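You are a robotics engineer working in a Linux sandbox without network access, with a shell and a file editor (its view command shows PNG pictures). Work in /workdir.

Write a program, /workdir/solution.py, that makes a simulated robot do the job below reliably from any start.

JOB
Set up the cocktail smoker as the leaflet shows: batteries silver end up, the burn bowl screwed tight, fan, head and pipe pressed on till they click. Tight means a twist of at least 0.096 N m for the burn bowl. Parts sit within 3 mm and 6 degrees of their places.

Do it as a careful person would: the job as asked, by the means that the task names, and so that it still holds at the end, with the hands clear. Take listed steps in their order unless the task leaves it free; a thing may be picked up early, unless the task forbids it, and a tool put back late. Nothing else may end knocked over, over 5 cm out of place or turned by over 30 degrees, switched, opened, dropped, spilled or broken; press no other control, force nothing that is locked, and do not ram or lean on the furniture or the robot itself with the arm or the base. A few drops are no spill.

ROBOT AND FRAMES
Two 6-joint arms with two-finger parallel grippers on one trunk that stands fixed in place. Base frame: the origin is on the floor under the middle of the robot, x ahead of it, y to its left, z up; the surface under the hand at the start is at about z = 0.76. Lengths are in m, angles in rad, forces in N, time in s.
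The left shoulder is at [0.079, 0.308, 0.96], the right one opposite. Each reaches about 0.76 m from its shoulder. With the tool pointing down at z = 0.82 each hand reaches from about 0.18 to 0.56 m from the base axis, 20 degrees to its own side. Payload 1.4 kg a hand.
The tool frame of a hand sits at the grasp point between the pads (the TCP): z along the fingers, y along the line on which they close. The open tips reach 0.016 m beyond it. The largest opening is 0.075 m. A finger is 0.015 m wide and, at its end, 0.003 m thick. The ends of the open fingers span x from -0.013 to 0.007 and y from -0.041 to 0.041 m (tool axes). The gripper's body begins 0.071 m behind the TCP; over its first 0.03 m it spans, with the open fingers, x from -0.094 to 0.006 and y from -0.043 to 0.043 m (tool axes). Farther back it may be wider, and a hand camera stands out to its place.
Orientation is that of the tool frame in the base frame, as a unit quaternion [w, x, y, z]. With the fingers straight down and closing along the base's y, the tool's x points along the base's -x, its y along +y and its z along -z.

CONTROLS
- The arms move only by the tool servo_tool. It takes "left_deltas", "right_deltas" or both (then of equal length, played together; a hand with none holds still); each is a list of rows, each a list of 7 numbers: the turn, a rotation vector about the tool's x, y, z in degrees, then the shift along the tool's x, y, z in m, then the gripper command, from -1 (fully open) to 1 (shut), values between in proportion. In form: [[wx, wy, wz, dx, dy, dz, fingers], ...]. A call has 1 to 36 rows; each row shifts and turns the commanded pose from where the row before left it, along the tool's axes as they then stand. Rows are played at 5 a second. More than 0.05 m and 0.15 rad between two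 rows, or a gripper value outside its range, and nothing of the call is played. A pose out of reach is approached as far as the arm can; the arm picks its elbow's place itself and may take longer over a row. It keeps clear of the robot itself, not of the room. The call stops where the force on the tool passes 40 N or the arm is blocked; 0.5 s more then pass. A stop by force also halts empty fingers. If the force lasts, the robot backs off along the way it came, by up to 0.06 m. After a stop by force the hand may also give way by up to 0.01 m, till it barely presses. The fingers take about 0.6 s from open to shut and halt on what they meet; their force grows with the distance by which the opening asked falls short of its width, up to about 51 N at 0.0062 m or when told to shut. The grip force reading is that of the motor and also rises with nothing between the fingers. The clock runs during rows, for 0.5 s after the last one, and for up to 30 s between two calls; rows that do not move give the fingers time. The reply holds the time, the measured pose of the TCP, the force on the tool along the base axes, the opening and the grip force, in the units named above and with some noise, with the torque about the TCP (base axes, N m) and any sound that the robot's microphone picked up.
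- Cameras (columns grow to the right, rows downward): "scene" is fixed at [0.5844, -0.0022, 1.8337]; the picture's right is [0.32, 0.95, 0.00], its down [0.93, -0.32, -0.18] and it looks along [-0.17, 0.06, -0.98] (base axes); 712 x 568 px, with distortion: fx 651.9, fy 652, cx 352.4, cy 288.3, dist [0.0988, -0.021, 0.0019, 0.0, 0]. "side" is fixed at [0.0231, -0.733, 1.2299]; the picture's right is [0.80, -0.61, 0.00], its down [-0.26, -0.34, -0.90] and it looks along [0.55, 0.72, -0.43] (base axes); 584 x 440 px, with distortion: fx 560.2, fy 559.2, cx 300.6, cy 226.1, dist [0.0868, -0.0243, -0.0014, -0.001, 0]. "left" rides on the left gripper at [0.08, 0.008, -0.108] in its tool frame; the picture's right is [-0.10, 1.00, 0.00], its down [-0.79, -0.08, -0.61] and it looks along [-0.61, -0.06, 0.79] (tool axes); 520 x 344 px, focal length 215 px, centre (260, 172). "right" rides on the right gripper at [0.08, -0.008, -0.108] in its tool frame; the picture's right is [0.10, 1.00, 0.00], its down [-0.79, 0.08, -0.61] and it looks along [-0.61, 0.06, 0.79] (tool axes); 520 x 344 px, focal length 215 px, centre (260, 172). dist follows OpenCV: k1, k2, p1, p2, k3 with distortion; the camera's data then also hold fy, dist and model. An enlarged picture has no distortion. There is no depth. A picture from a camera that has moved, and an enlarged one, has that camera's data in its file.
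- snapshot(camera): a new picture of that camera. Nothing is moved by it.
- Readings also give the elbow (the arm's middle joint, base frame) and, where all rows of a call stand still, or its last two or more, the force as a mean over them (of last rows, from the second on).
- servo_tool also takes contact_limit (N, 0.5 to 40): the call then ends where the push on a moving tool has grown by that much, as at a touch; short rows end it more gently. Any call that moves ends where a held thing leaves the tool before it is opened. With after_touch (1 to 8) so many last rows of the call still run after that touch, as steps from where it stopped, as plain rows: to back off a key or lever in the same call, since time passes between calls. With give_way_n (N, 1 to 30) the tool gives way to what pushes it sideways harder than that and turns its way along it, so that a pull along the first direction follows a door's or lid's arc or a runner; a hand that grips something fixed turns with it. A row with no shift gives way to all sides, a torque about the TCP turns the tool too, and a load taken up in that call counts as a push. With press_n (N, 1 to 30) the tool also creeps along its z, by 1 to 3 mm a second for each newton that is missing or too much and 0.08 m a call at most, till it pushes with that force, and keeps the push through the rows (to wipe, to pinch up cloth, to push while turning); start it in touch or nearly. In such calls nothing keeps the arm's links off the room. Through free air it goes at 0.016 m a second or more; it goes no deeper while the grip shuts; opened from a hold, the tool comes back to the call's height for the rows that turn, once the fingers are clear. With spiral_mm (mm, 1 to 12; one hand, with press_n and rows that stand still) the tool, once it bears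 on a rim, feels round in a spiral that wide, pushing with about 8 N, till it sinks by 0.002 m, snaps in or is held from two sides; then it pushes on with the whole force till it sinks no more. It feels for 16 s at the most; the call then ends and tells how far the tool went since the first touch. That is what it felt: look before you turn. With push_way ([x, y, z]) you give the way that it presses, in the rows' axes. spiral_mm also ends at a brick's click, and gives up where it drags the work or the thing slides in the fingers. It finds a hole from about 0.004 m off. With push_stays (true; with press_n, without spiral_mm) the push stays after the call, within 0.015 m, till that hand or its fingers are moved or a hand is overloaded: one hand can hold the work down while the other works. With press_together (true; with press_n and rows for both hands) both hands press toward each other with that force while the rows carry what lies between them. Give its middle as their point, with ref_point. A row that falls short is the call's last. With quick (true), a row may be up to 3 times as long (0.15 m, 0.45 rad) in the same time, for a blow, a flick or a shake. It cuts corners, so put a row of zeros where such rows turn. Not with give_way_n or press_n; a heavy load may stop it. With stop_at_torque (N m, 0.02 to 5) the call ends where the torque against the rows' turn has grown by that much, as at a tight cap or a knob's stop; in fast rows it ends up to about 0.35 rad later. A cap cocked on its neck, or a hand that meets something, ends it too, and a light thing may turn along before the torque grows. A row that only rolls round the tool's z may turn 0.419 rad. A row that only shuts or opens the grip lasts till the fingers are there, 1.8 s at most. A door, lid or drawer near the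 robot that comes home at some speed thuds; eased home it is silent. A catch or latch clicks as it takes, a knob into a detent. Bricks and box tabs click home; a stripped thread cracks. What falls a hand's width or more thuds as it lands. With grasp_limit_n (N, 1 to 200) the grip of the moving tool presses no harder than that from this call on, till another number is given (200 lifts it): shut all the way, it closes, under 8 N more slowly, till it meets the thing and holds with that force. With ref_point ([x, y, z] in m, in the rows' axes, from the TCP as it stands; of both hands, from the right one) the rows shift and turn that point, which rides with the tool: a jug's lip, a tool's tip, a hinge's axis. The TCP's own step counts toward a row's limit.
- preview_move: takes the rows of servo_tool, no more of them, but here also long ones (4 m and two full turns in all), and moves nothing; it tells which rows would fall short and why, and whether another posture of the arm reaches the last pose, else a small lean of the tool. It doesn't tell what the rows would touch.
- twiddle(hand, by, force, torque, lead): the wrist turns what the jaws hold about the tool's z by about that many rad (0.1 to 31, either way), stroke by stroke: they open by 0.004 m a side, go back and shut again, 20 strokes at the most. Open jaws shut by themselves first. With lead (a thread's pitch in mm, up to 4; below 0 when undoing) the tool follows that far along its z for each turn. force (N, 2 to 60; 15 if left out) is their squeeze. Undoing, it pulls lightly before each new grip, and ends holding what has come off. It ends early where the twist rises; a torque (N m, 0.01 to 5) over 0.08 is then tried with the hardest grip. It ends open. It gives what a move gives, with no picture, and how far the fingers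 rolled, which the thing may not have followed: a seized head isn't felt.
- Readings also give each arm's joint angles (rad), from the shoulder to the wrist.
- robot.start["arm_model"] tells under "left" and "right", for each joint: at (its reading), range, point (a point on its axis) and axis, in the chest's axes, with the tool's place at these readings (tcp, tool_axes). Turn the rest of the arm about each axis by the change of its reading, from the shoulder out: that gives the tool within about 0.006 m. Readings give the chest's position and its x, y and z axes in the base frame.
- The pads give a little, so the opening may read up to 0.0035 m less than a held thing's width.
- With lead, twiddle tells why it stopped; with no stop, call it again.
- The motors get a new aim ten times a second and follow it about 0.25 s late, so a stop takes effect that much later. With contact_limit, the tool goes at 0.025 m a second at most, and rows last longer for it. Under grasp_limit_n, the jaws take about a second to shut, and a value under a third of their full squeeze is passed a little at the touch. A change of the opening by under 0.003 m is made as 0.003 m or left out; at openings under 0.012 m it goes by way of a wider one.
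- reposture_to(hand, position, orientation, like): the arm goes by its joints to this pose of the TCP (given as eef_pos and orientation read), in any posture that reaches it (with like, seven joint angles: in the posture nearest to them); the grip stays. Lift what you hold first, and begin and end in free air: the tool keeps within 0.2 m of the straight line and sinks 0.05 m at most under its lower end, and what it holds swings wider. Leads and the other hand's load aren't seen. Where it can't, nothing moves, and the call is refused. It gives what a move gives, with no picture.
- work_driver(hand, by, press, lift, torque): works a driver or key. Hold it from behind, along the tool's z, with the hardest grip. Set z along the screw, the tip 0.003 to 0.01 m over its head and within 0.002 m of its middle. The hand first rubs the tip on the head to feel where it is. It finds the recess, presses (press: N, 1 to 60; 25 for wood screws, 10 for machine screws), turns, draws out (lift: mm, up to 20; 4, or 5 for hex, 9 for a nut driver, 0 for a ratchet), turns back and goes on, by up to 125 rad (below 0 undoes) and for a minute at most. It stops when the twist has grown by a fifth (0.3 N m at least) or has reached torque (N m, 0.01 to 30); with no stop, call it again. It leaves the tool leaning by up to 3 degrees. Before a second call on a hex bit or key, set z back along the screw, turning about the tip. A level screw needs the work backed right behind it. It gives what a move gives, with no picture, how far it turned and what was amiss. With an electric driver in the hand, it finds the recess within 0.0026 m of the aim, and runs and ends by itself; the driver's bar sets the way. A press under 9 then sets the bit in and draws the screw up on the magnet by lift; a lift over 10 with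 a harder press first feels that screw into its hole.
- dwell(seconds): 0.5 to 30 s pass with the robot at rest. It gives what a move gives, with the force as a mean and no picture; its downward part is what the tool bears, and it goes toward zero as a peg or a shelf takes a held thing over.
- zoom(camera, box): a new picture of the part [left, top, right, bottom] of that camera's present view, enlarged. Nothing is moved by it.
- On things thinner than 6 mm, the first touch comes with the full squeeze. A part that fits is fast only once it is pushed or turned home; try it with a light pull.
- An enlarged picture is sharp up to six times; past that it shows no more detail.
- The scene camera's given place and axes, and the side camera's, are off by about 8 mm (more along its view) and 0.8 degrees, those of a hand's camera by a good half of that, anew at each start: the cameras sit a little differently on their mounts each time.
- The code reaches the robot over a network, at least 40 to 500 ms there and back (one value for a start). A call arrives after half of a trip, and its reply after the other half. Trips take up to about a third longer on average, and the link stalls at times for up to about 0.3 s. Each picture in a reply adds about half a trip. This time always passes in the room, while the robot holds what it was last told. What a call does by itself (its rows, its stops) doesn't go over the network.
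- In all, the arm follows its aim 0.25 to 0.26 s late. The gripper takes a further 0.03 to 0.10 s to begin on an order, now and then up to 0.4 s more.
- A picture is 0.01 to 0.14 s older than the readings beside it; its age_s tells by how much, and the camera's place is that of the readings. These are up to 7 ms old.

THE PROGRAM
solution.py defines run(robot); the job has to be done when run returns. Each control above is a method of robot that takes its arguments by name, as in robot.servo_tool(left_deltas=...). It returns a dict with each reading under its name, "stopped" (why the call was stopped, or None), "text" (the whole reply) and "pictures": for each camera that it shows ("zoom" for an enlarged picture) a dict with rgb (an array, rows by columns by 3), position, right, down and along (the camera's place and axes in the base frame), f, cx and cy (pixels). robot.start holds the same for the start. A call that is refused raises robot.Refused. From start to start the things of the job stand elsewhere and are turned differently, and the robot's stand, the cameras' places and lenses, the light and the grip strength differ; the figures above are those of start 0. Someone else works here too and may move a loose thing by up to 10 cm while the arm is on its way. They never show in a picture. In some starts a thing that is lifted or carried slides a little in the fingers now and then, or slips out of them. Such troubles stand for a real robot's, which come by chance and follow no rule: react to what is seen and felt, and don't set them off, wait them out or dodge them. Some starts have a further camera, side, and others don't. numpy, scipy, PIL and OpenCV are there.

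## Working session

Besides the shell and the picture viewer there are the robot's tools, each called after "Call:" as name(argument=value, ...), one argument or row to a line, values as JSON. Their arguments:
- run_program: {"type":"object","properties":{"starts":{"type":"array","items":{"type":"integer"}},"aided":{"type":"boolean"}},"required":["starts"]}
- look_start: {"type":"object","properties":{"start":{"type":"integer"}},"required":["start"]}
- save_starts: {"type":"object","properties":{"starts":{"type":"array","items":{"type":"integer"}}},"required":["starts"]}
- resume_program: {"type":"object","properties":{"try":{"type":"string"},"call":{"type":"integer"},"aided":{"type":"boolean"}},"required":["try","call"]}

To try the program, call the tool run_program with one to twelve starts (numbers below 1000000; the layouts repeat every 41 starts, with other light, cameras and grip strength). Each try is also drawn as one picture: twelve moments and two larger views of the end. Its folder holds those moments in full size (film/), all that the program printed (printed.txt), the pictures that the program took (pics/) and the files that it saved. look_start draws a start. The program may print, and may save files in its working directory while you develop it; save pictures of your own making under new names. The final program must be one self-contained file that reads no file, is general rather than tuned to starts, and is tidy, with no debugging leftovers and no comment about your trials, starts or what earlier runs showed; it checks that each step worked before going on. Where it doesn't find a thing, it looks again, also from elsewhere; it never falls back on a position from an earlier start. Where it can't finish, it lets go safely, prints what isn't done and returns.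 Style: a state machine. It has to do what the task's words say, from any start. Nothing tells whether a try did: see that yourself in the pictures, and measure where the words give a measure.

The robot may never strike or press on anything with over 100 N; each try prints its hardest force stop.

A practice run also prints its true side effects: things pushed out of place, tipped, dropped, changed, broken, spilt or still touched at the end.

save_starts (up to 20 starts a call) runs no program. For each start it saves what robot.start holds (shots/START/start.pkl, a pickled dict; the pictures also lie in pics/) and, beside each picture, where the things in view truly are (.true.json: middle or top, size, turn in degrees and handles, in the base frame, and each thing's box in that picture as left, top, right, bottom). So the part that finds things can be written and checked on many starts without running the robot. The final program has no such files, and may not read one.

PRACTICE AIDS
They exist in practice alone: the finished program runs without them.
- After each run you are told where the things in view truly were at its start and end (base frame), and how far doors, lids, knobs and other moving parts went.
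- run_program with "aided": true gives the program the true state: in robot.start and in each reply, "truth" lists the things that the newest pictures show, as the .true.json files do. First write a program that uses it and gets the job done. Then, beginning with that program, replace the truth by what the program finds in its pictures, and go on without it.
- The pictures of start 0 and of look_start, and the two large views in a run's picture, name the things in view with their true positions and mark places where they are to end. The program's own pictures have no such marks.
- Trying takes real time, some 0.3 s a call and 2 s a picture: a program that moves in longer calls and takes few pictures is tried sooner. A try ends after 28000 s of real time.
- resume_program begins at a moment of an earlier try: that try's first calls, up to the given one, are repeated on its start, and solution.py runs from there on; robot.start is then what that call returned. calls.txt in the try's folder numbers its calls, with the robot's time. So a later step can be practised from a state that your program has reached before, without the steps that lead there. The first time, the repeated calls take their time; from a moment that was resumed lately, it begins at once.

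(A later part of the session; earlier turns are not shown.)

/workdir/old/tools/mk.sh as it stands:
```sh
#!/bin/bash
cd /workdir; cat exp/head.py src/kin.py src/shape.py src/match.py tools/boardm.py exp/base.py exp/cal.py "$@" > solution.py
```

```bash
cd /workdir && ls runs | tail -20 && cat exp/dev.py && cat exp/drop.py && cat exp/only.py && cat tools/mk.sh tools/ck.sh
```

```text
013_start3
014_start0
015_start0
015_start2
016_start2
017_start2
018_start1
019_start1
020_start1
021_start1
022_start3
023_start4
024_start4
025_start4
025_start5
026_start6
026_start7
026_start8
027_start6
028_start6


import pickle, time, traceback
np.set_printoptions(precision=2, suppress=True, linewidth=200)
LOG = open('log.txt', 'w')
def say(*a,**k):
    print(*a, file=LOG, flush=True,**k)
NAMES={'oak pellet':'pellet','rocks glass':'glass','ice ball':'ice','smoke dome':'dome','fan wheel':'fan','smoker head':'head','burn bowl':'bowl','smoke pipe':'pipe','ice mould':'mould','smoker board':'board'}
def true_poses(truth):
    out={};nb=0
    for t in truth or []:
        n=NAMES.get(t['name'])
        if t['name']=='battery': n=('first battery','second battery')[nb];nb+=1
        if n is None or 'centre' not in t: continue
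        out[n]=pose(rz(np.radians(t['yaw'])),[*t['centre'][:2],t['foot_top_z'][0]])
    return out
def fmt(x): return '[%.1f %.1f %.1f deg | %.1f %.1f %.1f mm]'%(*np.degrees(x[:3]),*(x[3:]*1e3))
def spy(cls,name,after):
    f=getattr(cls,name)
    def g(*a,**k):
        r=f(*a,**k);after(r,*a,**k);return r
    setattr(cls,name,g)
spy(Sight,'fit_board',lambda r,s,arm,reach:(r.support<.6 or VERBOSE or reach>.1) and say('  board',arm.hand,reach,'%.2f'%r.support,r.count,fmt(untwist(inv(s.room.places['board'])@r.pose)),'sd',np.sqrt(np.diag(r.cov)[3:])*1e3))
spy(Sight,'fit_fingers',lambda r,s,arm,v:say('  fingers',arm.hand,'%.2f'%r.support,r.count,fmt(untwist(arm.given_mount@r.pose)),'sd',fmt(np.sqrt(np.diag(r.cov)))))
VIEWS=[]
def keep(tag,views,**k):
    VIEWS.append(dict(tag=tag,views=[dict(rgb=np.uint8(v.rgb.clip(0,255)),f=v.f,cx=v.centre[0]+.5,cy=v.centre[1]+.5,camera=v.camera.copy(),blockers=[(next((n for n,x in SHAPES.items() if x is s),None) or round(2*s.bulk[0][:,1].min()),T) for s,T in v.blockers]) for v in views],**k))
def save(): pickle.dump(VIEWS,open('views.pkl','wb'))
VERBOSE=0
J=None
def on_locate(r,s,views,name,T,*a):
    T=T[0]
    keep(name+' '+STATE,views,fits=[(name,r.pose)])
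    say('  locate',name,'%.2f'%r.support,r.count,'moved',fmt(untwist(inv(T)@r.pose)),*(('goal',fmt(untwist(inv(J.goal)@r.pose))) if STATE not in('approach','hand_over') else ()),len(views))
spy(Sight,'locate',on_locate)
def on_play(r,a,aims,**k):
    R=a.link.readings
    known=('stops so far','t:','left_','right_','left joints allow','right joints allow','chest','truth')
    extra=[l for l in R['text'].splitlines() if not l.startswith(known)]
    if extra or not r: say('   !!',a.hand,R['stopped'],extra)
    if J and J.todo and J.part.base in J.places:
        print(a.link.robot.calls,STATE,a.hand,len(aims),'part',fmt(untwist(inv(J.goal)@a.tool@a.hold)) if a.load else '','lag',((np.array(aims[-1])+a.offsets-a.joints)*1e3).round(),'way',a.way.astype(int),'sag',(a.sag*1e3).round(),'F',a.read('force'),'M',a.read('moment'),'w %.1f'%a.width,file=TRACE,flush=True)
    if STATE in LOUD and J and a is J.arm:
        P=inv(J.goal)@a.tool@a.hold
        say('    play',fmt(untwist(P)),'F',np.array(R.get(a.hand+'_mean force',a.read('force'))),'M',a.read('moment'),'w %.1f'%a.width)
LOUD=('insert','press','screw');TRACE=open('log.txt'.replace('log','trace'),'w') if LOG.name!='/dev/null' else LOG
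spy(Arm,'play',on_play)
spy(Arm,'settle',lambda r,a,T,point=np.zeros(3),within=0:say('  settle',r,(apply(a.tool,point)-apply(T,point))*1e3))
spy(Arm,'grip',lambda r,a,*x:say('  grip',x,'%.1f'%a.width,a.read('grip_force')))
def ht(T): return '(%.0f %.0f)'%(np.degrees(np.arctan2(T[1,2],T[0,2])),np.degrees(np.arccos(-T[2,2])))
def on_plan(p,*a): say('  plan',p.arm and (p.arm.hand,'%.1f'%p.cost,ht(p.pick),ht(p.put)),p.taker and ('relay',p.grip[:3,3]*1e3,ht(p.meeting@p.grip)))
spy(Planner,'best',on_plan)
spy(Sight,'spot',lambda r,s,view,shape,search,sh:say('  spot',search,'%.2f'%r.support,r.count,r.pose[:3,3]*1e3,'%.0f'%np.degrees(yaw_of(r.pose))))
spy(Sight,'overview',lambda r,s,eye,n:(setattr(r,'blockers',list(s.room.bodies().values())),keep('overview '+eye.name,[r],fits=[],places=dict(s.room.places))))
spy(Job,'set_board',lambda r,j,B:say('  set board',B[:3,3]*1e3,'%.1f'%np.degrees(yaw_of(B))))
def only(j):
    if ONLY:
        keepers=[n for n in PARTS if n in ONLY or n not in j.untouched]
        for n in list(PARTS):
            if n not in keepers: del PARTS[n]
        j.todo=[n for n in ONLY]
spy(Job,'calibrate',lambda r,j:only(j))
STATE=''
def wrap_state(n):
    f=getattr(Job,n)
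    def g(j):
        global STATE,J
        STATE,J=n,j
        if n in CKPT: checkpoint(j,n)
        if n!='choose': say('==',n,j.todo[:1],'t',j.link.readings['t'],'real %.0f'%(time.time()-T0),'call',j.link.robot.calls)
        return f(j)
    setattr(Job,n,g)
for st in State:
    if hasattr(Job,st.name.lower()): wrap_state(st.name.lower())
T0=time.time()
_run=run
CKPT=('approach','press','carry','hand_over','find','poke','lost','finish','check','put_down')
RESUME=None;ONLY=None
class Proxy:
    def __init__(s,robot): s.robot,s.start,s.calls,s.Refused=robot,robot.start,0,robot.Refused
    def __getattr__(s,n):
        def f(**k):
            s.calls+=1
            return getattr(s.robot,n)(**k)
        return f
def plain(x,j):
    if isinstance(x,Counter): return ('@cnt',{k.name:v for k,v in x.items()})
    if isinstance(x,Arm): return ('@arm',x.hand)
    if isinstance(x,tuple) and hasattr(x,'_fields'): return ('@nt',type(x).__name__,[plain(v,j) for v in x])
    return x
def unplain(x,j):
    if isinstance(x,tuple) and len(x) and isinstance(x[0],str):
        if x[0]=='@cnt': return Counter({State[k]:v for k,v in x[1].items()})
        if x[0]=='@arm': return j.arms[x[1]]
        if x[0]=='@nt': return globals()[x[1]](*[unplain(v,j) for v in x[2]])
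    return x
def checkpoint(j,n):
    start={k:v for k,v in j.link.robot.start.items() if k!='pictures'}
    start['pictures']={c:{k:(v.shape if k=='rgb' else v) for k,v in p.items()} for c,p in j.link.robot.start['pictures'].items()}
    pickle.dump(dict(state=n,calls=j.link.robot.calls,start=start,readings={k:v for k,v in j.link.readings.items() if k!='pictures'},
      arms={h:{k:v for k,v in a.__dict__.items() if k!='link'} for h,a in j.arms.items()},places=j.places,scene=j.sight.scene.mount,
      job={k:plain(v,j) for k,v in j.__dict__.items() if k not in('link','arms','room','sight','places')}),open('ck_%d.pkl'%j.link.robot.calls,'wb'))
def resumed(robot):
    import base64,zlib
    c=pickle.loads(zlib.decompress(base64.b64decode(RESUME)))
    for p in c['start']['pictures'].values(): p['rgb']=np.zeros(p['rgb'],np.uint8)
    robot.start,robot.calls=c['start'],c['calls']
    j=Job(robot);j.link.readings=c['readings']
    for h,a in j.arms.items(): a.__dict__.update(c['arms'][h])
    j.places.update(c['places']);j.sight.scene.mount=c['scene']
    for a in j.arms.values(): a.bare=getattr(a,'bare',a.sag);a.aimed=c['arms'][a.hand].get('aimed',ik(a.hand,a.command))
    j.__dict__.update({k:unplain(v,j) for k,v in c['job'].items()})
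    return j,State[c['state'].upper()]
def main(robot):
    if RESUME:
        j,state=resumed(robot)
        only(j)
        for n in list(PARTS):
            if n not in j.todo and n in j.untouched: del PARTS[n]
        j.visits[state]-=1;j.run(state)
    else:
        j=Job(robot)
        j.run()
def run(robot):
    try: main(Proxy(robot))
    except Exception: say(traceback.format_exc());raise
    finally:
        save()
        if J and 'board' in J.places: say('end',*(n+fmt(untwist(inv(J.places['board'])@T)) for n,T in J.places.items() if n in PARTS and n not in J.todo),'board',J.places.get('board',np.eye(4))[:3,3]*1e3,sep='\n  ')

DROP=list(PARTS);DROPPED=set()
_grasp=Job.grasp
def grasp(j):
    r=_grasp(j)
    if j.arm.load and j.name in DROP and j.name not in DROPPED:
        DROPPED.add(j.name);say('  DROP',j.name);a=j.arm;n=a.load;a.load=None
        a.grip(j.part.width+4);a.grip(0);a.load=n
    return r
Job.grasp=grasp
_give=Job.give_up
def give_up(j):
    _give(j);n=j.todo.pop(0);j.places[n]=j.places[PARTS[n].base]@shift(*PARTS[n].seat)
    j.visits,j.failed,j.misses,j.clicked=Counter(),[],[],False
    return State.CHOOSE
Job.give_up=give_up
_lost=Job.lost
Job.lost=lambda j:(_lost(j),State.GIVE_UP)[j.visits[State.LOST]>4]
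ONLY=['head','dome','pipe']
#!/bin/bash
cd /workdir; cat $(for f in $(cat src/ORDER); do echo src/$f.py; done) "$@" > solution.py; python -c "exec(open('solution.py').read().replace(\"open('log.txt'\",\"open('/dev/null'\"))"
#!/bin/bash
# tools/ck.sh RUN CALL [extra files]: dev build that resumes from a checkpoint
cd /workdir; r=$1; c=$2; shift 2
python -c "
import base64,zlib
print('RESUME=%r'%base64.b64encode(zlib.compress(open('runs/$r/ck_$c.pkl','rb').read())).decode())" > tmp/ck.py
tools/mk.sh exp/dev.py tmp/ck.py "$@"
```

```bash
cd /workdir && cat src/match.py && cat src/geom.py | head -100
```

```text
# ---------------------------------------------------------------- fitting edge models to pictures

Trace = namedtuple("Trace", "pixels normals slopes tints scale")
Fit = namedtuple("Fit", "pose cov support count misfit")


def camera_pose(picture):
    u, _, vt = np.linalg.svd(np.c_[picture["right"], picture["down"], picture["along"]])
    return pose(u @ vt, picture["position"])


class View:
    """A picture without distortion, the pose of its camera, and the shapes known to block it."""

    def __init__(self, picture, camera):
        self.rgb = picture["rgb"].astype(np.float32)
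        self.f, self.centre = picture["f"], np.array([picture["cx"], picture["cy"]]) - 0.5
        self.size = np.array(self.rgb.shape[1::-1])
        self.camera, self.blockers, self.maps = camera, [], {}

    @property
    def eye(self):
        return self.camera[:3, 3]

    def matte(self):
        """The same view with all brightness evened out, in which a glossy thing shows by its colour."""
        view, level = copy(self), np.log(self.rgb + 25)
        view.rgb, view.maps = 110 * np.exp(2 * (level - level.mean(2, keepdims=True))) - 25, {}
        return view

    def project(self, points):
        c = apply(inv(self.camera), points)
        return self.centre + self.f * c[..., :2] / np.maximum(c[..., 2:], 1e-3)

    def ray(self, pixel):
        return unit(self.camera[:3, :3] @ [*(pixel - self.centre) / self.f, 1])

    def inside(self, pixels, border=2):
        return ((pixels >= border) & (pixels <= self.size - 1 - border)).all(-1)

    def colours(self, pixels):
        flat = np.asarray(pixels, np.float32).reshape(len(pixels), -1, 2)
        got = cv2.remap(self.rgb, flat, None, cv2.INTER_LINEAR, borderMode=cv2.BORDER_REPLICATE)
        return got.reshape(*np.shape(pixels)[:-1], 3)

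    def trace(self, shape, T, border=2, blocked=True):
        """Pixels and picture normals of the shape's visible edges, and how a twist of T shifts them."""
        points, normals, shows, tints = shape.outline(apply(inv(T), self.eye))
        C = inv(self.camera) @ T
        c = apply(C, points)
        pixels = self.centre + self.f * c[:, :2] / np.maximum(c[:, 2:], 1e-3)
        shows &= (c[:, 2] > 0.02) & self.inside(pixels, border)
        for blocker, B in self.blockers if blocked else ():
            if blocker is not shape:
                shows[shows] = ~blocker.hides(apply(inv(B), self.eye), apply(inv(B) @ T, points[shows]), 0.3 * MM)
        points, normals, scale = points[shows], normals[shows], self.f / c[shows, 2]
        across = (normals @ C[:3, :3].T)[:, :2]
        slopes = np.c_[np.cross(points, normals), normals] * (scale / np.linalg.norm(across, axis=1))[:, None]
        return Trace(pixels[shows], unit(across), slopes, tints[shows], scale)

    def share(self, shape, T):
        """How much of the shape's outline is in the picture and not blocked."""
        return len(self.trace(shape, T).pixels) / (1 + len(self.trace(shape, T, -1000, blocked=False).pixels))

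    def edges_near(self, trace, reach):
        """For each traced point, the offsets along its normal of the four best colour steps, and their weights."""
        steps = np.arange(-reach - 3, reach + 4)
        along = np.c_[-trace.normals[:, 1], trace.normals[:, 0]]
        line = trace.pixels[:, None] + steps[:, None] * trace.normals[:, None]
        colour = np.mean([self.colours(line + k * along[:, None]) for k in (-2, -1, 0, 1, 2)], 0)
        slope = ndimage.gaussian_filter1d(colour, 1.0, 1, order=1)
        contrast = slope / (ndimage.gaussian_filter1d(colour, 2.0, 1) + 25)
        size, weight = np.linalg.norm(slope, axis=2), np.linalg.norm(contrast, axis=2)
        weight = weight ** 2 / (weight ** 2 + 0.04 ** 2) * (0.5 + 0.5 * weight / (weight + 0.15))
        weight *= np.where(dots(contrast, trace.tints[:, None]) > 0, 0.15, 1.0)
        a, b, c = size[:, 2:-4], size[:, 3:-3], size[:, 4:-2]
        weight = np.where((b > a) & (b >= c) & self.inside(line[:, 3:-3]), weight[:, 3:-3], 0)
        offset = steps[3:-3] + np.clip(0.5 * (a - c) / np.minimum(a - 2 * b + c, -1e-6), -0.5, 0.5)
        best = np.argsort(-weight, 1)[:, :4]
        return np.take_along_axis(offset, best, 1), np.take_along_axis(weight, best, 1)

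    def responses(self, tint, shrink):
        """How well each place of the shrunk picture suits an edge of this tint, for each of 16 directions."""
        if (tint, shrink) not in self.maps:
            small = cv2.resize(self.rgb, None, fx=1 / shrink, fy=1 / shrink, interpolation=cv2.INTER_AREA)
            small = np.log(cv2.GaussianBlur(small, (0, 0), 0.7) + 25)
            gx, gy = (cv2.Sobel(small, cv2.CV_32F, *d) / 8 for d in ((1, 0), (0, 1)))
            if any(tint):
                gx, gy = (-(g @ np.float32(unit(tint)))[..., None] for g in (gx, gy))
            total = (gx ** 2 + gy ** 2).sum(2)
            strength, maps = np.sqrt(total) / (np.sqrt(total) + 0.04), []
            for a in np.arange(16) * np.pi / 8:
                g = np.float32(np.cos(a)) * gx + np.float32(np.sin(a)) * gy
                power = ((np.maximum(g, 0) if any(tint) else g) ** 2).sum(2)
                fit = cv2.dilate((power / (total + 1e-9)) ** 3 * strength, np.ones((3, 3), np.uint8))
                maps.append(np.uint8(255 * cv2.GaussianBlur(fit, (0, 0), 1.0)))
            self.maps[tint, shrink] = np.array(maps)
        return self.maps[tint, shrink]


def sweep(view, shape, poses, reach, grain, best=4, grounded=None):
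    """The best few distinct poses among those given, each slid by up to reach across the picture in steps of grain.

    They swing round the camera; or, given a function that sets a pose on its ground or refuses it, they slide level.
    """
    found, level = [], grounded is not None
    if not poses:
        return found
    scale = view.f / max(np.median([apply(inv(view.camera), T[:3, 3])[2] for T in poses]), 0.05)
    shrink = max(int(round(grain * scale)), 1)
    n = int(reach * scale / shrink) + 1
    for T in poses:
        trace = view.trace(shape, T, -n * shrink, blocked=len(poses) < 30)
        if len(trace.pixels) < 12:
            continue
        cells = np.round((trace.pixels + 0.5) / shrink - 0.5).astype(int)
        bins = np.round(np.arctan2(trace.normals[:, 1], trace.normals[:, 0]) * 8 / np.pi).astype(int) % 16
        score = np.zeros((2 * n + 1, 2 * n + 1), np.int32)
        for (u, v), b, tint in zip(cells.tolist(), bins, trace.tints.tolist()):
            top, left = max(n - v, 0), max(n - u, 0)
            part = view.responses(tuple(tint), shrink)[b, v - n + top:max(v + n + 1, 0), u - n + left:max(u + n + 1, 0)]
            score[top:top + part.shape[0], left:left + part.shape[1]] += part
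        middle = apply(T, shape.middle)
        pixel = view.project(middle) if level else trace.pixels.mean(0)
        for _ in range(2):
            v, u = np.unravel_index(score.argmax(), score.shape)
            ray = view.ray(pixel + shrink * np.array([u - n, v - n]))
            if not level:
                found.append((score[v, u] / len(bins), turned(T, rot(np.cross(view.ray(pixel), ray)), view.eye)))
            elif ray[2] < -0.05:
                found.append((score[v, u] / len(bins), moved(T, view.eye + ray * (middle - view.eye)[2] / ray[2] - middle)))
            score[max(v - 4, 0):v + 5, max(u - 4, 0):u + 5] = 0
    tried, kept = [], []
    for _, T in sorted(found, key=lambda x: -x[0]):
        if len(kept) < best and all(gap(T, K)[0] > 3 * grain or gap(T, K)[1] > 0.2 for K in tried):
            S = grounded(T) if level else T
            if S is not None:
                tried.append(T)
                kept.append(S)
    return kept


def refine(views, shape, T, cov, reach, prior=None, rounds=3):
    """Pulls the pose T onto the edges in the views, within reach, under a prior pose of covariance cov."""
    prior, stiffness = T if prior is None else prior, np.linalg.inv(cov)
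    for k in range(rounds):
        found = []
        for view in views:
            trace = view.trace(shape, T)
            if len(trace.pixels):
                span = max(reach * np.median(trace.scale) / 2 ** k, 3.0)
                offset, weight = view.edges_near(trace, int(min(span * 1.3, 45)) + 1)
                found.append((trace.slopes, offset, weight, np.full((len(offset), 1), span / 2)))
        if sum(len(f[0]) for f in found) < 12:
            return Fit(T, cov, 0.0, 0, 0.0)
        slopes, offsets, weights, widths = map(np.concatenate, zip(*found))
        drift, x = untwist(inv(prior) @ T), np.zeros(6)
        for step in range(12):
            width = np.maximum(widths * 0.85 ** step, 0.8)
            likely = weights * np.exp(-0.5 * ((offsets - (slopes @ x)[:, None]) / width) ** 2)
            share = likely / (likely.sum(1, keepdims=True) + 0.08) / (2 * width) ** 2
            info = slopes.T @ (slopes * share.sum(1, keepdims=True))
            x = np.linalg.solve(info + stiffness, slopes.T @ (share * offsets).sum(1) - stiffness @ drift)
        T = T @ twist(x)
    support = (np.minimum(weights * 2, 1) * np.exp(-0.5 * ((offsets - (slopes @ x)[:, None]) / 1.2) ** 2)).max(1)
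    drift = untwist(inv(prior) @ T)
    return Fit(T, np.linalg.inv(info + stiffness), support.mean(), len(support), np.sqrt(drift @ stiffness @ drift))


def best_fit(fits):
    return max(fits, key=lambda fit: fit.support, default=Fit(np.eye(4), np.eye(6), 0.0, 0, 0.0))


def mosaic(tiles):
    """One picture from enlarged parts of the same camera's view."""
    f = np.mean([tile["f"] for tile in tiles])
    spans = np.array([[(np.array(corner) - [t["cx"], t["cy"]]) * f / t["f"] for corner in ((0, 0), t["rgb"].shape[1::-1])]
                      for t in tiles])
    centre = -spans[:, 0].min(0)
    size = tuple(int(v) for v in spans[:, 1].max(0) + centre)
    rgb = np.zeros((size[1], size[0], 3), np.uint8)
    for tile, span in zip(tiles, spans):
        k = f / tile["f"]
        warp = np.c_[k * np.eye(2), span[0] + centre + (k - 1) / 2]
        cv2.warpAffine(tile["rgb"], warp, size, rgb, cv2.INTER_LINEAR, cv2.BORDER_TRANSPARENT)
    return {"rgb": rgb, "f": f, "cx": centre[0], "cy": centre[1]}


# ---------------------------------------------------------------- poses

def unit(v):
    v = np.asarray(v, float)
    return v / np.maximum(np.linalg.norm(v, axis=-1, keepdims=True), 1e-12)


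def dots(a, b):
    return (a * b).sum(-1)


def rot(v):
    return Rotation.from_rotvec(v).as_matrix()


def rotvec(R):
    return Rotation.from_matrix(R).as_rotvec()


def rx(a):
    c, s = np.cos(a), np.sin(a)
    return np.array([[1, 0, 0], [0, c, -s], [0, s, c]])


def ry(a):
    c, s = np.cos(a), np.sin(a)
    return np.array([[c, 0, s], [0, 1, 0], [-s, 0, c]])


def rz(a):
    c, s = np.cos(a), np.sin(a)
    return np.array([[c, -s, 0], [s, c, 0], [0, 0, 1]])


def pose(R=np.eye(3), p=(0, 0, 0)):
    T = np.eye(4)
    T[:3, :3], T[:3, 3] = R, p
    return T


def shift(x, y, z):
    """Pose from a shift in millimetres."""
    return pose(p=np.array([x, y, z]) * MM)


def inv(T):
    return pose(T[:3, :3].T, -T[:3, :3].T @ T[:3, 3])


def apply(T, p):
    return np.asarray(p) @ T[:3, :3].T + T[:3, 3]


def moved(T, by):
    T = T.copy()
    T[..., :3, 3] += by
    return T


def turned(T, R, about):
    return pose(R, about - R @ about) @ T


def between(A, B, part):
    turn = rotvec(B[:3, :3] @ A[:3, :3].T)
    return pose(rot(turn * part) @ A[:3, :3], A[:3, 3] + (B[:3, 3] - A[:3, 3]) * part)


def gap(A, B):
    """Distance and angle between two poses."""
    return np.linalg.norm(A[:3, 3] - B[:3, 3]), np.linalg.norm(rotvec(A[:3, :3].T @ B[:3, :3]))


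def yaw_of(T):
    return np.arctan2(T[1, 0] - T[0, 1], T[0, 0] + T[1, 1])


def twist(x):
    """Pose from a turn (first three) and a shift (last three)."""
    return pose(rot(x[:3]), x[3:])


def untwist(T):
    return np.r_[rotvec(T[:3, :3]), T[:3, 3]]


def adjoint(T):
    """Takes a twist in the axes of T to the axes in which T is given."""
    R = T[:3, :3]
    return np.block([[R, np.zeros((3, 3))], [np.cross(T[:3, 3], R.T).T, R]])


def spread(turn, slide):
    """Covariance of a twist from deviations in degrees and millimetres."""
    return np.diag(np.r_[np.radians(np.broadcast_to(turn, 3)), np.broadcast_to(slide, 3) * MM] ** 2)
```

```bash
cd /workdir && grep -v "spot\|^  board" runs/028_start6/log.txt | cut -c1-220 | head -150
```

```text
== find ['pipe'] t 773.0 real 2 call 587
== approach ['pipe'] t 778.8 real 21 call 598
  plan ('right', '42.3', '(11 45)', '(-51 41)') ('relay', array([-5.1 , -1.42, 80.45]), '(-82 45)')
  locate pipe 0.56 72 moved [2.1 2.7 4.6 deg | -2.5 -0.1 1.5 mm] 1
  locate pipe 0.60 48 moved [1.7 0.6 1.2 deg | 3.8 2.0 -2.9 mm] 1
== grasp ['pipe'] t 798.2 real 38 call 602
  settle True [ 0.02 -0.86  1.41]
  grip (0, 60) 8.5 51.3
== hand_over ['pipe'] t 807.5 real 47 call 607
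  locate pipe 0.83 140 moved [-0.7 -2.0 0.0 deg | 12.7 -0.0 -6.7 mm] 1
  locate pipe 0.78 138 moved [-0.3 0.1 -0.1 deg | 1.0 -0.5 -1.2 mm] 1
  settle True [ 0.63  1.24 -0.46]
  grip (0, 60) 8.8 50.7
  grip (23.9,) 23.5 0.0
== carry ['pipe'] t 836.8 real 85 call 619
== align ['pipe'] t 847.4 real 99 call 621
  set board [544.2   29.34 761.2 ] -92.0
  locate pipe 0.67 223 moved [4.2 1.4 -0.3 deg | -3.3 3.9 4.4 mm] goal [3.7 1.9 0.4 deg | -10.9 2.8 39.7 mm] 2
  settle True [-0.1   0.11 -1.93]
  locate pipe 0.59 175 moved [0.8 0.6 0.3 deg | -2.5 2.5 0.2 mm] goal [0.7 0.6 0.3 deg | -2.6 2.4 20.8 mm] 2
  settle True [-0.46  0.04 -0.08]
  locate pipe 0.66 181 moved [0.6 0.5 1.3 deg | -4.4 3.6 -1.3 mm] goal [0.5 0.5 1.5 deg | -4.4 3.1 21.1 mm] 2
  settle True [-0.36  0.13  0.15]
  locate pipe 0.61 185 moved [0.6 0.1 -0.4 deg | 0.1 0.5 0.3 mm] goal [0.7 0.1 -0.3 deg | -0.1 0.2 22.9 mm] 2
== insert ['pipe'] t 866.7 real 135 call 652
    play [0.7 -0.0 -0.2 deg | -2.2 2.5 9.4 mm] F [-2.57  0.94  0.08] M [-0.01, -0.07, 0.02] w 8.5
    play [1.0 -0.3 -0.2 deg | 0.3 3.1 8.6 mm] F [0.2 0.7 1.6] M [-0.02, 0.05, 0.0] w 8.5
== press ['pipe'] t 872.2 real 145 call 654
    play [-1.0 0.6 -0.0 deg | -0.6 -2.7 -3.0 mm] F [-0.95  0.55  1.28] M [-0.04, -0.05, 0.01] w 8.5
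    play [-0.8 0.2 1.0 deg | -4.8 -1.1 -9.0 mm] F [-0.13  1.97  8.55] M [-0.17, 0.04, -0.03] w 8.5
    play [-0.6 0.1 0.9 deg | -5.1 -1.6 -10.8 mm] F [-1.78  3.06 12.17] M [-0.29, 0.03, -0.03] w 8.5
    play [-0.7 0.2 1.2 deg | -5.8 -2.2 -12.8 mm] F [-1.52  3.04 17.83] M [-0.2, 0.14, -0.08] w 8.5
    play [-0.9 0.4 1.1 deg | -6.8 -3.4 -15.4 mm] F [-4.13  4.27 21.41] M [-0.26, -0.01, -0.19] w 8.5
    play [-1.5 0.7 1.1 deg | -8.1 -5.5 -23.0 mm] F [-4.93  4.47 24.08] M [-0.33, -0.11, -0.2] w 8.5
    play [-2.0 1.1 2.4 deg | -17.3 -6.6 -29.0 mm] F [-4.38  6.06 29.76] M [-0.39, -0.03, -0.12] w 8.5
    play [-1.9 1.1 2.4 deg | -17.3 -5.7 -30.6 mm] F [-5.29  7.09 35.9 ] M [-0.51, -0.06, -0.28] w 8.5
    play [1.5 -0.1 1.6 deg | -12.8 6.6 -13.1 mm] F [-4.9  5.3  3.3] M [-0.11, 0.14, -0.05] w 8.5
    play [0.6 1.1 1.7 deg | -13.1 6.2 -10.2 mm] F [-3.3  3.8 -0.6] M [0.09, -0.05, 0.07] w 8.5
== release ['pipe'] t 891.6 real 201 call 664
  grip (17.9,) 18.4 0.2
== check ['pipe'] t 895.2 real 206 call 666
  grip (75.0,) 74.8 0.1
  locate pipe 0.48 227 moved [0.9 -3.8 0.9 deg | -1.4 -2.6 -4.2 mm] goal [0.9 -3.8 0.9 deg | -1.4 -2.6 -4.2 mm] 2
== approach ['pipe'] t 896.8 real 211 call 675
  plan ('left', '5.6', '(-27 45)', '(-25 42)') None
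  locate pipe 0.87 102 moved [-3.2 -2.8 0.7 deg | 3.6 2.2 -6.3 mm] 1
  locate pipe 0.80 108 moved [-2.1 -3.8 0.1 deg | 4.1 0.5 -1.1 mm] 1
== grasp ['pipe'] t 919.8 real 245 call 679
  settle True [-0.46 -0.38 -1.11]
  grip (0, 60) 11.2 50.9
   !! left None ['heard: pop']
== carry ['pipe'] t 932.6 real 264 call 686
== align ['pipe'] t 936.9 real 275 call 688
  set board [543.27  28.29 761.31] -92.1
  locate pipe 0.38 251 moved [-3.4 -1.9 1.4 deg | 3.8 -7.5 -3.9 mm] goal [-1.7 -2.9 2.2 deg | 7.5 -0.3 41.6 mm] 2
== put_down ['pipe'] t 936.9 real 281 call 696
  grip (19.9,) 19.7 0.3
== approach ['pipe'] t 965.6 real 323 call 702
  plan ('left', '9.8', '(80 10)', '(47 41)') ('relay', array([35.1 , -1.42, 80.45]), '(42 57)')
  locate pipe 0.85 110 moved [-2.0 2.4 0.2 deg | -2.0 4.3 -20.5 mm] 1
  locate pipe 0.83 103 moved [-3.2 -0.3 0.8 deg | 2.1 -1.7 1.5 mm] 1
== grasp ['pipe'] t 978.9 real 338 call 706
  settle True [1.14 0.73 1.84]
  grip (0, 60) 8.8 51.4
== hand_over ['pipe'] t 992.1 real 349 call 713
  locate pipe 0.76 134 moved [-0.2 1.7 0.4 deg | -12.0 -3.3 -8.9 mm] 1
  locate pipe 0.76 138 moved [0.1 0.3 -0.6 deg | -0.4 1.5 0.4 mm] 1
  settle True [0.02 0.53 0.09]
  grip (0, 60) 8.5 50.8
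  grip (23.9,) 23.8 0.2
== carry ['pipe'] t 1021.4 real 384 call 726
== align ['pipe'] t 1033.7 real 400 call 728
  set board [542.43  36.33 761.57] -92.5
  locate pipe 0.71 225 moved [-1.3 -0.3 0.2 deg | 6.7 -2.9 2.3 mm] goal [-1.9 -1.2 0.9 deg | 16.4 -8.4 36.0 mm] 2
  settle True [-0.13 -0.33 -1.1 ]
  locate pipe 0.69 206 moved [1.6 -1.2 -2.9 deg | -1.6 0.8 0.6 mm] goal [1.5 -1.1 -2.8 deg | -1.3 0.7 22.0 mm] 2
  settle True [ 0.11 -0.23 -0.7 ]
  locate pipe 0.67 212 moved [-0.4 0.2 0.0 deg | 0.6 0.3 -0.4 mm] goal [-0.4 0.3 -0.1 deg | 0.9 0.4 21.4 mm] 2
== insert ['pipe'] t 1050.7 real 432 call 753
    play [0.1 0.4 -0.3 deg | -0.7 2.6 14.6 mm] F [-0.38  0.04  3.12] M [-0.1, 0.07, -0.02] w 8.5
  locate pipe 0.71 195 moved [0.0 -0.2 -0.7 deg | -0.2 0.9 0.3 mm] goal [0.1 0.2 -0.9 deg | -0.8 3.6 14.9 mm] 2
    play [0.4 0.5 -0.2 deg | -1.2 3.7 31.8 mm] F [-1.1 -0.8 -2.4] M [0.04, -0.03, 0.01] w 8.5
== align ['pipe'] t 1058.2 real 449 call 763
  set board [542.49  35.63 763.25] -91.9
  locate pipe 0.68 215 moved [-0.0 -0.1 1.1 deg | 0.0 -1.5 -0.6 mm] goal [0.4 0.3 0.3 deg | -1.9 2.2 31.2 mm] 2
  settle True [-0.27  1.11  0.05]
  locate pipe 0.66 214 moved [-0.2 1.2 3.1 deg | 0.4 -2.5 3.0 mm] goal [-0.3 1.3 3.5 deg | -0.6 -2.8 25.6 mm] 2
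  settle True [-0.46  0.92 -1.83]
  locate pipe 0.66 212 moved [0.1 0.7 0.7 deg | -1.2 -1.4 0.7 mm] goal [0.0 0.7 1.0 deg | -2.1 -1.9 21.4 mm] 2
  settle True [-0.48  0.28  0.49]
  locate pipe 0.63 211 moved [0.1 -0.4 -0.9 deg | 1.0 0.9 -0.5 mm] goal [0.2 -0.3 -1.1 deg | 0.8 0.4 22.5 mm] 2
== insert ['pipe'] t 1080.3 real 487 call 793
    play [0.9 0.2 -1.0 deg | -1.6 3.5 14.2 mm] F [-0.52 -0.23  3.41] M [-0.1, 0.09, 0.01] w 8.5
  locate pipe 0.68 203 moved [-1.1 -2.7 -2.6 deg | 1.0 -0.1 -0.7 mm] goal [-0.2 -2.5 -3.6 deg | -0.7 3.5 13.5 mm] 2
    play [1.2 0.3 -1.1 deg | -3.4 4.2 28.3 mm] F [-0.1  0.6 -1.3] M [0.02, -0.02, 0.04] w 8.5
== align ['pipe'] t 1087.8 real 503 call 803
  set board [542.75  35.36 762.65] -92.1
  locate pipe 0.71 210 moved [-1.2 -3.3 -4.6 deg | 2.2 1.5 -3.4 mm] goal [-0.0 -2.9 -5.5 deg | -1.5 5.5 24.9 mm] 2
  settle True [0.97 1.04 1.49]
  locate pipe 0.67 218 moved [-0.5 0.2 0.1 deg | -1.0 -0.1 -0.1 mm] goal [-0.4 0.2 -0.0 deg | -2.0 0.9 23.9 mm] 2
  settle True [0.18 0.73 4.31]
  locate pipe 0.68 218 moved [0.2 -0.1 0.4 deg | -0.1 -0.5 0.6 mm] goal [0.4 0.1 0.9 deg | -0.8 -0.4 27.4 mm] 2
== insert ['pipe'] t 1103.8 real 531 call 825
    play [1.5 0.9 0.9 deg | -4.6 5.0 12.9 mm] F [0.69 1.15 3.15] M [-0.08, 0.0, -0.03] w 8.5
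    play [2.1 1.2 0.4 deg | -7.7 6.7 12.8 mm] F [-1.9 -0.6  1.1] M [-0.05, 0.01, 0.0] w 8.5
== press ['pipe'] t 1110.0 real 541 call 827
    play [1.2 0.4 0.1 deg | -5.0 3.3 11.1 mm] F [-0.28 -0.12  3.03] M [-0.08, -0.09, 0.0] w 8.5
    play [1.0 0.4 0.5 deg | -5.9 2.4 7.4 mm] F [0.7  0.86 6.29] M [-0.1, -0.1, 0.0] w 8.5
    play [0.5 0.1 0.8 deg | -8.8 -0.3 2.1 mm] F [-1.36 -0.89 11.81] M [0.01, 0.03, 0.07] w 8.5
    play [0.9 0.6 0.7 deg | -9.2 1.3 0.5 mm] F [-0.88 -0.75 17.84] M [-0.12, 0.14, 0.22] w 8.5
    play [0.8 0.5 0.7 deg | -8.3 1.0 -3.8 mm] F [-2.47 -1.53 20.48] M [0.03, 0.07, 0.24] w 8.5
    play [1.1 0.4 0.9 deg | -8.2 2.1 -11.0 mm] F [-1.75 -1.26 23.43] M [-0.14, 0.13, 0.31] w 8.8
   !! right stopped in row 6 (right hand): the arm was blocked; the commanded pose is now the measured one ['stopped in row 6 (right hand): the arm was blocked; the commanded pose is now the measured one']
    play [9.6 3.2 2.1 deg | -21.0 35.9 7.7 mm] F [ 2.66  0.1  25.  ] M [-0.05, -0.01, -0.05] w 8.5
   !! right None ['heard: thud, thud, thud, thud']
    play [-6.5 -3.3 -1.0 deg | 10.8 -21.5 -25.5 mm] F [ 3.1  1.9 -0.3] M [-0.05, 0.04, 0.04] w 8.5
    play [-5.5 -2.6 -0.7 deg | 11.8 -22.1 -41.4 mm] F [ 1.5  0.8 -0.1] M [0.04, 0.05, 0.04] w 8.5
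== release ['pipe'] t 1130.2 real 588 call 836
  grip (17.9,) 18.4 0.0
== check ['pipe'] t 1135.0 real 593 call 838
  grip (75.0,) 75.1 0.1
  locate pipe 0.31 241 moved [0.5 -2.8 -5.1 deg | 2.0 3.2 7.7 mm] goal [0.5 -2.8 -5.1 deg | 2.0 3.2 7.7 mm] 2
  locate pipe 0.29 261 moved [-2.8 0.8 -0.7 deg | -1.7 -4.9 -5.2 mm] goal [-2.8 0.8 -0.7 deg | -1.7 -4.9 10.3 mm] 2
== lost ['pipe'] t 1136.6 real 600 call 849
== find ['pipe'] t 1136.6 real 600 call 849
== approach ['pipe'] t 1149.2 real 622 call 860
  plan ('left', '19.6', '(12 35)', '(69 48)') ('relay', array([35.66, -0.48, 79.33]), '(110 45)')
  locate pipe 0.11 56 moved [1.2 0.8 0.7 deg | 0.7 -1.0 -0.6 mm] 1
== lost ['pipe'] t 1165.2 real 635 call 862
== find ['pipe'] t 1165.2 real 635 call 862
== approach ['pipe'] t 1172.0 real 655 call 873
  plan ('left', '22.6', '(12 35)', '(69 48)') ('relay', array([35.66, -0.48, 79.33]), '(110 45)')
  locate pipe 0.12 47 moved [-2.3 -0.6 180.0 deg | 0.4 -0.7 -0.2 mm] 1
== lost ['pipe'] t 1188.0 real 670 call 875
== find ['pipe'] t 1188.0 real 670 call 875
   !! right None ['right hand out of reach, approached as far as the arm can: row 1 (row 1: joint 4 at its end (1 is at the shoulder); short by 0.006 m and 0.035 rad)']
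== back_off ['pipe'] t 1239.3 real 761 call 897
== find ['pipe'] t 1242.9 real 764 call 899
== approach ['pipe'] t 1294.0 real 902 call 930
  plan ('left', '41.6', '(-78 30)', '(21 42)') ('relay', array([34.19, -2.61, 81.1 ]), '(82 25)')
  locate pipe 0.40 129 moved [2.1 -0.1 -1.1 deg | -1.9 2.3 -0.7 mm] 1
== lost ['pipe'] t 1329.3 real 929 call 932
== find ['pipe'] t 1329.3 real 929 call 932
== approach ['pipe'] t 1384.2 real 1059 call 963
  plan ('left', '42.3', '(-79 25)', '(21 42)') ('relay', array([34.19, -2.61, 81.1 ]), '(82 25)')
  locate pipe 0.46 91 moved [1.2 -0.2 -6.5 deg | -1.6 7.1 -2.6 mm] 1
== grasp ['pipe'] t 1421.7 real 1084 call 966
  settle True [ 2.3  -1.03  2.56]
  grip (0, 60) 8.5 51.2
== hand_over ['pipe'] t 1434.9 real 1104 call 973
```

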